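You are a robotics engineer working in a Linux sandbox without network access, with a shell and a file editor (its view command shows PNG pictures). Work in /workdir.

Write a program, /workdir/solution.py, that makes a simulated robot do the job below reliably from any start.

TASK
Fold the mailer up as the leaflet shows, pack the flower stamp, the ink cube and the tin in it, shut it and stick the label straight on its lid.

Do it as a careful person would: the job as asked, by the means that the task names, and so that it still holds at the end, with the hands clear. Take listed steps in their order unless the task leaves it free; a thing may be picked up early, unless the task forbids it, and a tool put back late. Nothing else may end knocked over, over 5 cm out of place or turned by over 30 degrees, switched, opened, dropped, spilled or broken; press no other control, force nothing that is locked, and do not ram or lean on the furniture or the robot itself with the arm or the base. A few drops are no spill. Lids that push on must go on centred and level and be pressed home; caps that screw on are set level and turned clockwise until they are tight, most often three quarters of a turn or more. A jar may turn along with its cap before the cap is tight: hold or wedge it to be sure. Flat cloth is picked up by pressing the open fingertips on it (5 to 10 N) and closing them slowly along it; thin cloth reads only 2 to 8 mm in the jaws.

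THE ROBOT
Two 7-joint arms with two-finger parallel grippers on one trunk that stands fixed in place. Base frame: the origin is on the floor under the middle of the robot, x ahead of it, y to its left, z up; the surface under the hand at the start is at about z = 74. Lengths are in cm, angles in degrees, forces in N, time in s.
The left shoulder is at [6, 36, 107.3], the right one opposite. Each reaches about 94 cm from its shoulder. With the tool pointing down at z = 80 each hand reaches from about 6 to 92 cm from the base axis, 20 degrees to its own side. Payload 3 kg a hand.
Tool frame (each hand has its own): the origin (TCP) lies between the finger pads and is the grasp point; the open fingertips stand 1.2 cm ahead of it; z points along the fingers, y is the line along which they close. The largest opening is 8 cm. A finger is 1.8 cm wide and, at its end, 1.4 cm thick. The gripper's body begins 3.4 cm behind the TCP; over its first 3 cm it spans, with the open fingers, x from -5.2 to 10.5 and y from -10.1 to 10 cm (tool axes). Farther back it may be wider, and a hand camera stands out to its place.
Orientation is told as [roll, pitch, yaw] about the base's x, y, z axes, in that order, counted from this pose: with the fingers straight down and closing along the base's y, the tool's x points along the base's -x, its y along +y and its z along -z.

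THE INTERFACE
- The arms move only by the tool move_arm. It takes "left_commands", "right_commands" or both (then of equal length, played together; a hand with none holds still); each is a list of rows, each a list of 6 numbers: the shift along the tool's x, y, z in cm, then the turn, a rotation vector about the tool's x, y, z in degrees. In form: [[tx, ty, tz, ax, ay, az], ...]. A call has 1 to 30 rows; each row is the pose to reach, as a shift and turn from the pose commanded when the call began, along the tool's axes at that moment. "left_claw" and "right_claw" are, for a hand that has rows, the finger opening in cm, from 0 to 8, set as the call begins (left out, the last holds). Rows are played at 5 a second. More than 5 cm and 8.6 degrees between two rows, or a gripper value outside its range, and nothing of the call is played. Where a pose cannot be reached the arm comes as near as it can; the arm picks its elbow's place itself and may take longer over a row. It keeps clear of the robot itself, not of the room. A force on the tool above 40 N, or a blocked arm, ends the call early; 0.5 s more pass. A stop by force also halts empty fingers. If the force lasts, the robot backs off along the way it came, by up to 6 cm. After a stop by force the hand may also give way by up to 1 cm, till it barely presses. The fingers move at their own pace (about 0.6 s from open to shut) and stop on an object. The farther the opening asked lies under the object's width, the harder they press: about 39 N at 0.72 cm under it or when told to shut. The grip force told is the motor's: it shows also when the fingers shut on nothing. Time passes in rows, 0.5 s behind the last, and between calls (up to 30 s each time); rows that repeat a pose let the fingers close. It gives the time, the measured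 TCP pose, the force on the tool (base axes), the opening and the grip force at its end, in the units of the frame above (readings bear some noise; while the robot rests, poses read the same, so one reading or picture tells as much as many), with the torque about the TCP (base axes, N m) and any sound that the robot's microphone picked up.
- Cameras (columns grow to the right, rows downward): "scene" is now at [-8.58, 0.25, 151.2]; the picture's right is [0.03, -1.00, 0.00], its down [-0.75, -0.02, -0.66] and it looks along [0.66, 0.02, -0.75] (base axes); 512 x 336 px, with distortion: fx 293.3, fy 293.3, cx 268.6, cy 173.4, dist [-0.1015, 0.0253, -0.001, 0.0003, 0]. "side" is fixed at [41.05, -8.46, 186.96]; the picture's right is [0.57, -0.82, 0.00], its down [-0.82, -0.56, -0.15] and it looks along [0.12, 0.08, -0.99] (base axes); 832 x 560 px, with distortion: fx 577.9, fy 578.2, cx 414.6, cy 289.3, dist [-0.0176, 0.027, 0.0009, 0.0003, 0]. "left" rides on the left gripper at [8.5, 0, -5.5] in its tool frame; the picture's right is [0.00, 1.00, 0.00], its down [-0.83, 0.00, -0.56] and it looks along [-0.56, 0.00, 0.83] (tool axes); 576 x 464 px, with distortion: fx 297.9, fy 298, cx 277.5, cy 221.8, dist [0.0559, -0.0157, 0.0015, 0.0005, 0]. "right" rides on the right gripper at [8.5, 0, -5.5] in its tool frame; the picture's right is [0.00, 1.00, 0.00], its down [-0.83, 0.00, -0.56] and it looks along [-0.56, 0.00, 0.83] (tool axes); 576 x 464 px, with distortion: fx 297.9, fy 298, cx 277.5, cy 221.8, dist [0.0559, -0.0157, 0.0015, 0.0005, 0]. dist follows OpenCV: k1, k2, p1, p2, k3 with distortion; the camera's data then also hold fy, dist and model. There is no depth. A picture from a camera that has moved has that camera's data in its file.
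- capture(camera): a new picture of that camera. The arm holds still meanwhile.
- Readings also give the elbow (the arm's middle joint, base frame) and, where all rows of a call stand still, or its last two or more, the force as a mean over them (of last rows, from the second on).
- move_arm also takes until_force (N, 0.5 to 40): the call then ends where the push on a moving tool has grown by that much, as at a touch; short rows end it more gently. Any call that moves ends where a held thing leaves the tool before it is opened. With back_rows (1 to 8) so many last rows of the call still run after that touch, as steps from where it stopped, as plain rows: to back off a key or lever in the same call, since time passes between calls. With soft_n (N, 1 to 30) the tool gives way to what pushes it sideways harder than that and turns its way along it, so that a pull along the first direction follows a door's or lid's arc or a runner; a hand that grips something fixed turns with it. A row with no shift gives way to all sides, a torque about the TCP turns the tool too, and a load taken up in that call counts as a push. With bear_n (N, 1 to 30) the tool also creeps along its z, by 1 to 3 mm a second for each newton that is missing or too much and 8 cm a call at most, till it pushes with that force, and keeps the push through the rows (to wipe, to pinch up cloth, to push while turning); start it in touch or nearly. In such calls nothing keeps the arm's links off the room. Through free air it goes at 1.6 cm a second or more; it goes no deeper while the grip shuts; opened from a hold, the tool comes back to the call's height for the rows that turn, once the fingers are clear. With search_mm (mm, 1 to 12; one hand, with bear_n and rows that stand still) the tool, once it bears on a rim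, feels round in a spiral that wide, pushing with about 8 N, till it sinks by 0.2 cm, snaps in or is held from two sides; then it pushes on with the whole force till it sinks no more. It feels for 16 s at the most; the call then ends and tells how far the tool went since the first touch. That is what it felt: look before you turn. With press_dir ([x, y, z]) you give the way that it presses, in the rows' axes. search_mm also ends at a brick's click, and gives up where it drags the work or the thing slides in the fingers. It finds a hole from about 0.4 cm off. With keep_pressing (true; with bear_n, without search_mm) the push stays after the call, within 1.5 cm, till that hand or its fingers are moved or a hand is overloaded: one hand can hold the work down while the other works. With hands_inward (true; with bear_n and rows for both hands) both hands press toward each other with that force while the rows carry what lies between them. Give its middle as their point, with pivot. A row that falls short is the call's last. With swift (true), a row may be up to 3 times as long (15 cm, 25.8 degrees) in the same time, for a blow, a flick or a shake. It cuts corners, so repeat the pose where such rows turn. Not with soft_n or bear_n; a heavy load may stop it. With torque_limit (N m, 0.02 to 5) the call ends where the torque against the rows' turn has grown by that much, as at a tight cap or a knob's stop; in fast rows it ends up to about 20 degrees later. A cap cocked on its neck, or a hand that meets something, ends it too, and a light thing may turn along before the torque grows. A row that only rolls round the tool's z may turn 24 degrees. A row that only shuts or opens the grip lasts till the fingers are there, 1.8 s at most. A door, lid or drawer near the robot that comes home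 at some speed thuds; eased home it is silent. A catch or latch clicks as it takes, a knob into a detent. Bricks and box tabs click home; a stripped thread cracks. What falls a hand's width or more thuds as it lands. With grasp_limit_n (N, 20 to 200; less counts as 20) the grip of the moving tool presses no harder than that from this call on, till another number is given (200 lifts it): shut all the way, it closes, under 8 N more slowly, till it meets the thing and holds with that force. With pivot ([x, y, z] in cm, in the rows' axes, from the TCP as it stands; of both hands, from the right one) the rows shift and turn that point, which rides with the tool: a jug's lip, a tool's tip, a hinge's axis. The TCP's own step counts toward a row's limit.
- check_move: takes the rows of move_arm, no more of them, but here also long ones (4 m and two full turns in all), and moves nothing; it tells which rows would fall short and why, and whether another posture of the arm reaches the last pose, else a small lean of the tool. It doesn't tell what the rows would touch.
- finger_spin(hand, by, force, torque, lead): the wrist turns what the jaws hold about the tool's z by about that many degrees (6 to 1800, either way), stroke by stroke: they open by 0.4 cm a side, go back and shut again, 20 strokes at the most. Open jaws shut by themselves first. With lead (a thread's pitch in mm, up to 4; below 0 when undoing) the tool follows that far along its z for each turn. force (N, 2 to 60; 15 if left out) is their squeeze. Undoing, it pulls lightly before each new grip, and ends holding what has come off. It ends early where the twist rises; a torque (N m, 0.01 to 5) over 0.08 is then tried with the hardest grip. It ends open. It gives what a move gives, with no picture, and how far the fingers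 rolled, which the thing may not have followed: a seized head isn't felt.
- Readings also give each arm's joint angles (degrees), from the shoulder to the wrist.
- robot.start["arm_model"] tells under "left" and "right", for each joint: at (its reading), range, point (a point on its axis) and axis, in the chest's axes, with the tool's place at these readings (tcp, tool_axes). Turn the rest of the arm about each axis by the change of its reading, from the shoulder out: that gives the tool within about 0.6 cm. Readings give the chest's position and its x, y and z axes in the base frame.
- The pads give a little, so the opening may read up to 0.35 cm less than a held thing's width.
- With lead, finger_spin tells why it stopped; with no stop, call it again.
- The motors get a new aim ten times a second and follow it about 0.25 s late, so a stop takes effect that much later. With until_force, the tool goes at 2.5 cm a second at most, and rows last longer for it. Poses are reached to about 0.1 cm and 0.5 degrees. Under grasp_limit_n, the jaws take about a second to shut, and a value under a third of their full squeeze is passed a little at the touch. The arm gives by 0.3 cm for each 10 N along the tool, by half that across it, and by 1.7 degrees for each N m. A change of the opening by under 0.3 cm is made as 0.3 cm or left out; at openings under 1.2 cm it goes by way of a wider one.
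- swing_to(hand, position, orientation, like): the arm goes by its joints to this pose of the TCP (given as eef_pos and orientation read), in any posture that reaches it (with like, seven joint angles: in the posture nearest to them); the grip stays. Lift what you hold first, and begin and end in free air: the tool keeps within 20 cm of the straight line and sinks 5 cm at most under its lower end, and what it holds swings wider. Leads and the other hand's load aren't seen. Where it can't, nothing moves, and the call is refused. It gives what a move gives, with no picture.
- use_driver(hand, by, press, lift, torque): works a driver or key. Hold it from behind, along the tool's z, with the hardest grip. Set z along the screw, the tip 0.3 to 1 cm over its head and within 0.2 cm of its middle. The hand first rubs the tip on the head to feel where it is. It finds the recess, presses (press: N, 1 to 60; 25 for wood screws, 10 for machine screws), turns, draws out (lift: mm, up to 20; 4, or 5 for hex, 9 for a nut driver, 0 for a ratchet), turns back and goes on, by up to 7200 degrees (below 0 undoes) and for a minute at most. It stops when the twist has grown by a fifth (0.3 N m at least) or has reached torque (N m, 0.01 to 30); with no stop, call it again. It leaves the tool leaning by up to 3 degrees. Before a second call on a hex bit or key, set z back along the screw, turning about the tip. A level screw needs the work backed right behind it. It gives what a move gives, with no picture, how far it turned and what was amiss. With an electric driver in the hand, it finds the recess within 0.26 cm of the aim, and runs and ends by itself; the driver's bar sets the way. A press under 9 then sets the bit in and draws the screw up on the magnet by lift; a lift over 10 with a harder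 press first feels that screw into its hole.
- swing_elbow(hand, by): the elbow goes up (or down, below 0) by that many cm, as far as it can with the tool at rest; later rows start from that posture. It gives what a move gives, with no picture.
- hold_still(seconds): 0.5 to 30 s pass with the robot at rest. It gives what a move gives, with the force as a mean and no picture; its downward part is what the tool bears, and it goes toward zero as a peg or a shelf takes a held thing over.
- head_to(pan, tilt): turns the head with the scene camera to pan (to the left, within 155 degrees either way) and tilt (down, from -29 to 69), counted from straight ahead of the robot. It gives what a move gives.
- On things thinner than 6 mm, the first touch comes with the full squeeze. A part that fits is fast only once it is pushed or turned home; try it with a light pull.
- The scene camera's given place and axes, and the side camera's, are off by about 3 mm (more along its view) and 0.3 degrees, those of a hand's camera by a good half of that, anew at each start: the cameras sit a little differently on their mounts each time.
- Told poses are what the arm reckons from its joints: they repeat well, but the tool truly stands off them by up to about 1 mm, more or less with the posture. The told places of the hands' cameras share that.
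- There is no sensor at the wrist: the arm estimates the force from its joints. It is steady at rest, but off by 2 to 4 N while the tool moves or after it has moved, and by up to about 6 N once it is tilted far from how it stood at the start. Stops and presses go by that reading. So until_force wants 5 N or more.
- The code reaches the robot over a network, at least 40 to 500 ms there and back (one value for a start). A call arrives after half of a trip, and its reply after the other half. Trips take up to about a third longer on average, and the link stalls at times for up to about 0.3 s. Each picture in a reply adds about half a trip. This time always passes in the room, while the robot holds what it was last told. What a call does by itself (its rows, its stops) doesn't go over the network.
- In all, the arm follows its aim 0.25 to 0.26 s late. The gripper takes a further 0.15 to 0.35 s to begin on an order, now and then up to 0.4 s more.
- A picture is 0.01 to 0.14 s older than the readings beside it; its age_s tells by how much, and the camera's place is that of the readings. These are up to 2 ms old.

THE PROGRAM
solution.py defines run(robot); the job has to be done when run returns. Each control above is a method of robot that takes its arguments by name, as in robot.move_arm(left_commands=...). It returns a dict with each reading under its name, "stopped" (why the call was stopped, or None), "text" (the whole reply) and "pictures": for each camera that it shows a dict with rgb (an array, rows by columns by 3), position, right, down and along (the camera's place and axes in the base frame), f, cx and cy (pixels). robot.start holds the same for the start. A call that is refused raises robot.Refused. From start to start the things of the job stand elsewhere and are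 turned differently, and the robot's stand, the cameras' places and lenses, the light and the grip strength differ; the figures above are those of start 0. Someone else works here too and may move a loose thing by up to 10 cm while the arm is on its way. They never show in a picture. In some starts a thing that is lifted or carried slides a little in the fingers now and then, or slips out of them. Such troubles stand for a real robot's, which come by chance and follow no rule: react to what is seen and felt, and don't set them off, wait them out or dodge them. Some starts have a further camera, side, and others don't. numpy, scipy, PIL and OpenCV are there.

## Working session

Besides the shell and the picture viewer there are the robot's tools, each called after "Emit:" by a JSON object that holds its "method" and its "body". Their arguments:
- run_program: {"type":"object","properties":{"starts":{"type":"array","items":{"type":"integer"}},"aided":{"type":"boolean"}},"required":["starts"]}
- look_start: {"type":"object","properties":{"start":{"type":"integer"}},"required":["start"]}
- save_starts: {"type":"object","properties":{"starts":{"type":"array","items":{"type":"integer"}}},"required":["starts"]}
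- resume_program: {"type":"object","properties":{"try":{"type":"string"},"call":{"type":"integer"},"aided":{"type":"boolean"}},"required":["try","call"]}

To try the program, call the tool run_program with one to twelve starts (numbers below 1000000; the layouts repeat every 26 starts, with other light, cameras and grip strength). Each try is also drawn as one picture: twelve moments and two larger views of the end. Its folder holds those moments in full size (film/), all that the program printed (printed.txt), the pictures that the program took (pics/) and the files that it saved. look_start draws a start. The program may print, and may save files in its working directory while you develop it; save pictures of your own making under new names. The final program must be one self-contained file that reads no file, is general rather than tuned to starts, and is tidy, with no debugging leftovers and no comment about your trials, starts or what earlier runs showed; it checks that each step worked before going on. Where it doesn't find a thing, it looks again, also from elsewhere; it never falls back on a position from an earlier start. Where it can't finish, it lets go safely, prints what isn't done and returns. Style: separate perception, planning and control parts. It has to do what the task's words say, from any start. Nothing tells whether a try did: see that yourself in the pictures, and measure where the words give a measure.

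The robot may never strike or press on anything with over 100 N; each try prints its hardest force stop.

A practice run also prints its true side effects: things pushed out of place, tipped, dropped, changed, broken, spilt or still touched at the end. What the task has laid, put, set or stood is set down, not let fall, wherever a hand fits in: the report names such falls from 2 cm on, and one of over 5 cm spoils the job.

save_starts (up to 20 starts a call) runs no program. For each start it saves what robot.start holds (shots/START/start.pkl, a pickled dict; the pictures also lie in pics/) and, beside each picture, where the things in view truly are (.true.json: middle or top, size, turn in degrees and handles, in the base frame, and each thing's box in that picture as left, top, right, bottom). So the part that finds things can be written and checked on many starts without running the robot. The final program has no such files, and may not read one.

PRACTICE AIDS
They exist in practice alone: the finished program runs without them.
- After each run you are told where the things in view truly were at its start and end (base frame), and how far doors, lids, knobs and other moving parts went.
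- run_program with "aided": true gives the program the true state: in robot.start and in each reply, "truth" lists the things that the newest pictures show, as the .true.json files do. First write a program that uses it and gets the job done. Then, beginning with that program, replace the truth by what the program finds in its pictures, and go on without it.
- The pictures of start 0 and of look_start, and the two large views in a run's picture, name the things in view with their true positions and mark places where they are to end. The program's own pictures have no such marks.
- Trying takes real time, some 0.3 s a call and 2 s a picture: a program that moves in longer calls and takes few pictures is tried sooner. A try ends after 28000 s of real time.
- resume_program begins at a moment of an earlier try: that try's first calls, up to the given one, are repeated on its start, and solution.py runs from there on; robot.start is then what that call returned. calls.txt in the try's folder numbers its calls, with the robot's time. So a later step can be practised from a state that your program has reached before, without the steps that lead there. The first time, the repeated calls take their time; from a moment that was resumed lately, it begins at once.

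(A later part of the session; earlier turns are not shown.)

View /workdir/runs/084_start10400/film.png

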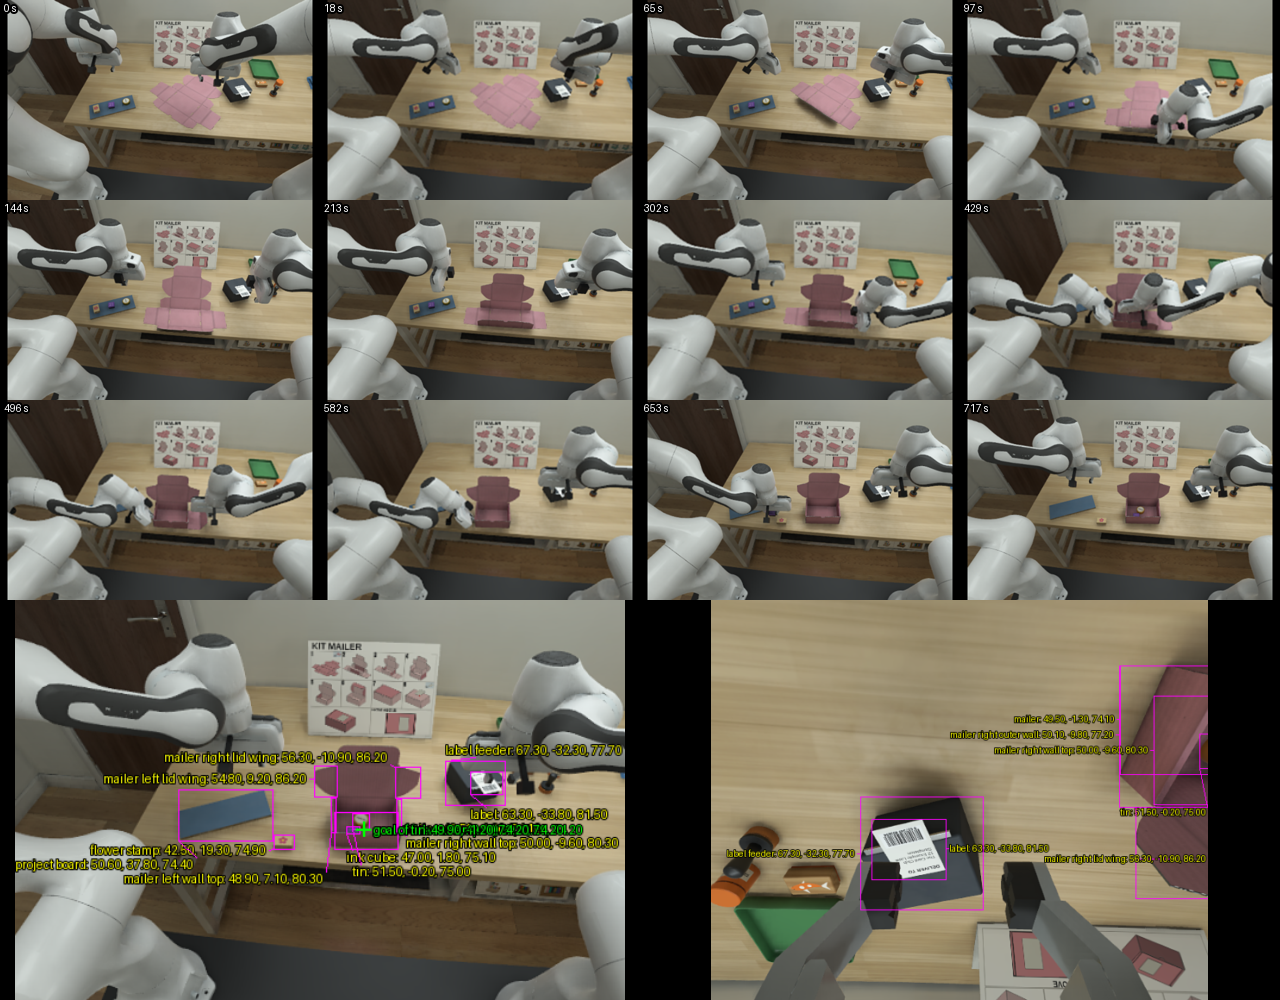

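View /workdir/runs/084_start10420/film.png

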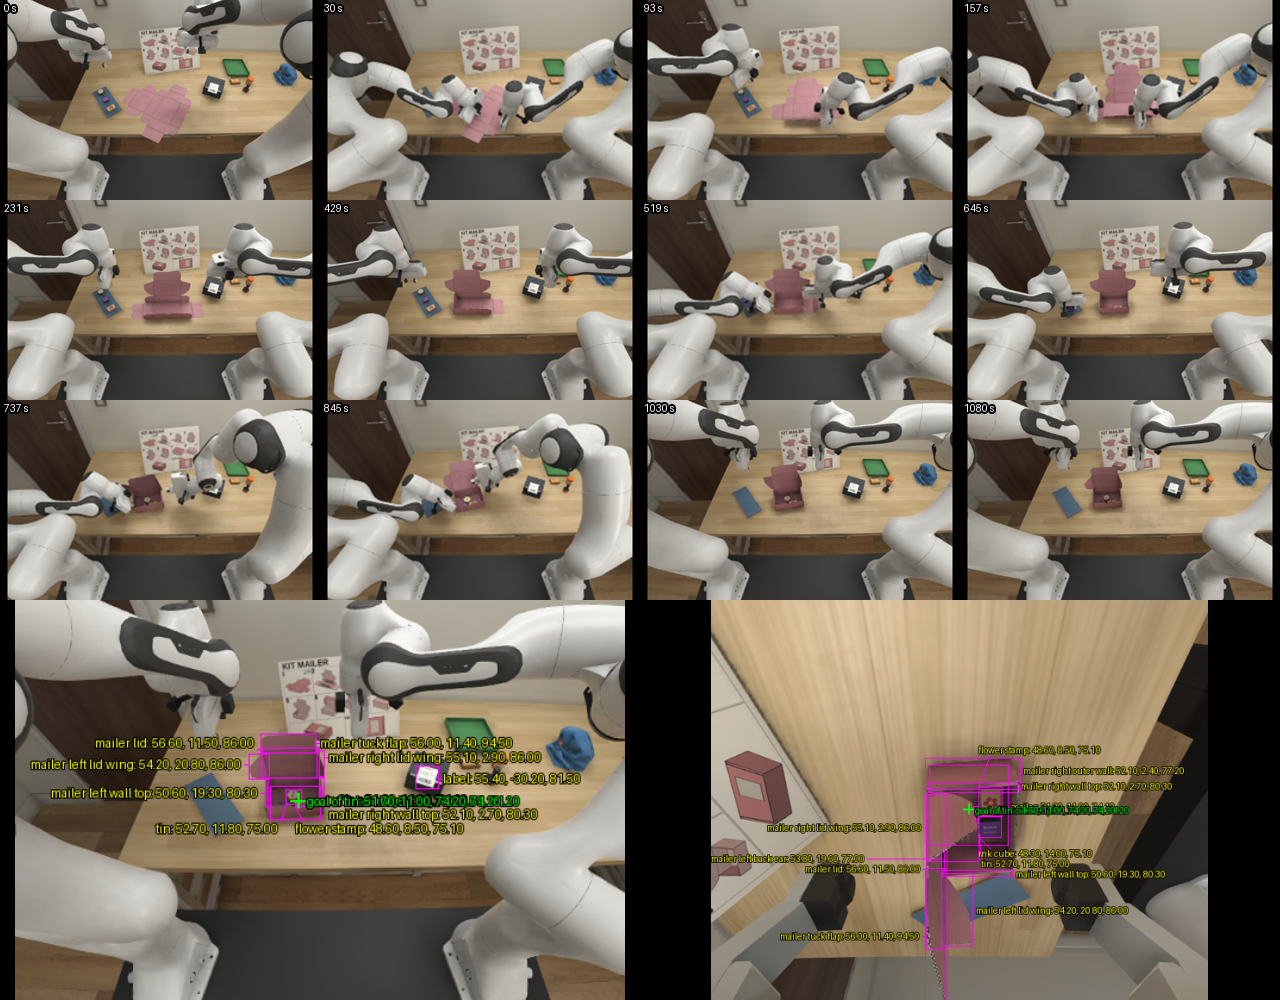

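```bash
cd /workdir && timeout 15 python3 - <<'E'
import glob,cv2,numpy as np
ims=[]
for s in (10407,10424):
    d=f'runs/084_start{s}/pics/'
    r=[int(f[-13:-10]) for f in sorted(glob.glob(d+'*_right.png'))]
    n=[k for k in r if k>300 and glob.glob(d+f'{k-2:03d}_scene.png')][0]
    ims.append(cv2.imread(d+f'{n-1:03d}_left.png'))
cv2.imwrite('tmp/tins.png',np.hstack(ims))
E
```

```text
(no output)
```

View /workdir/tmp/tins.png

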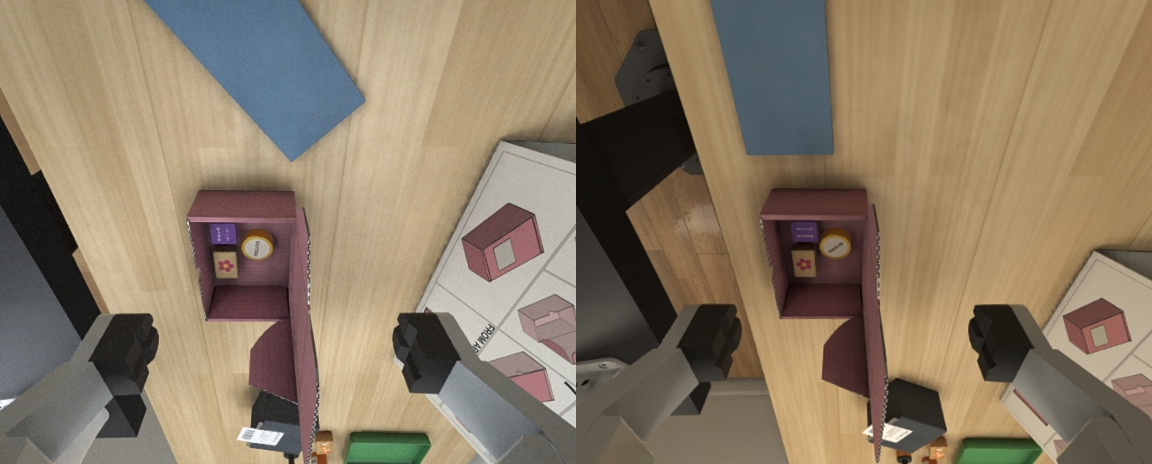

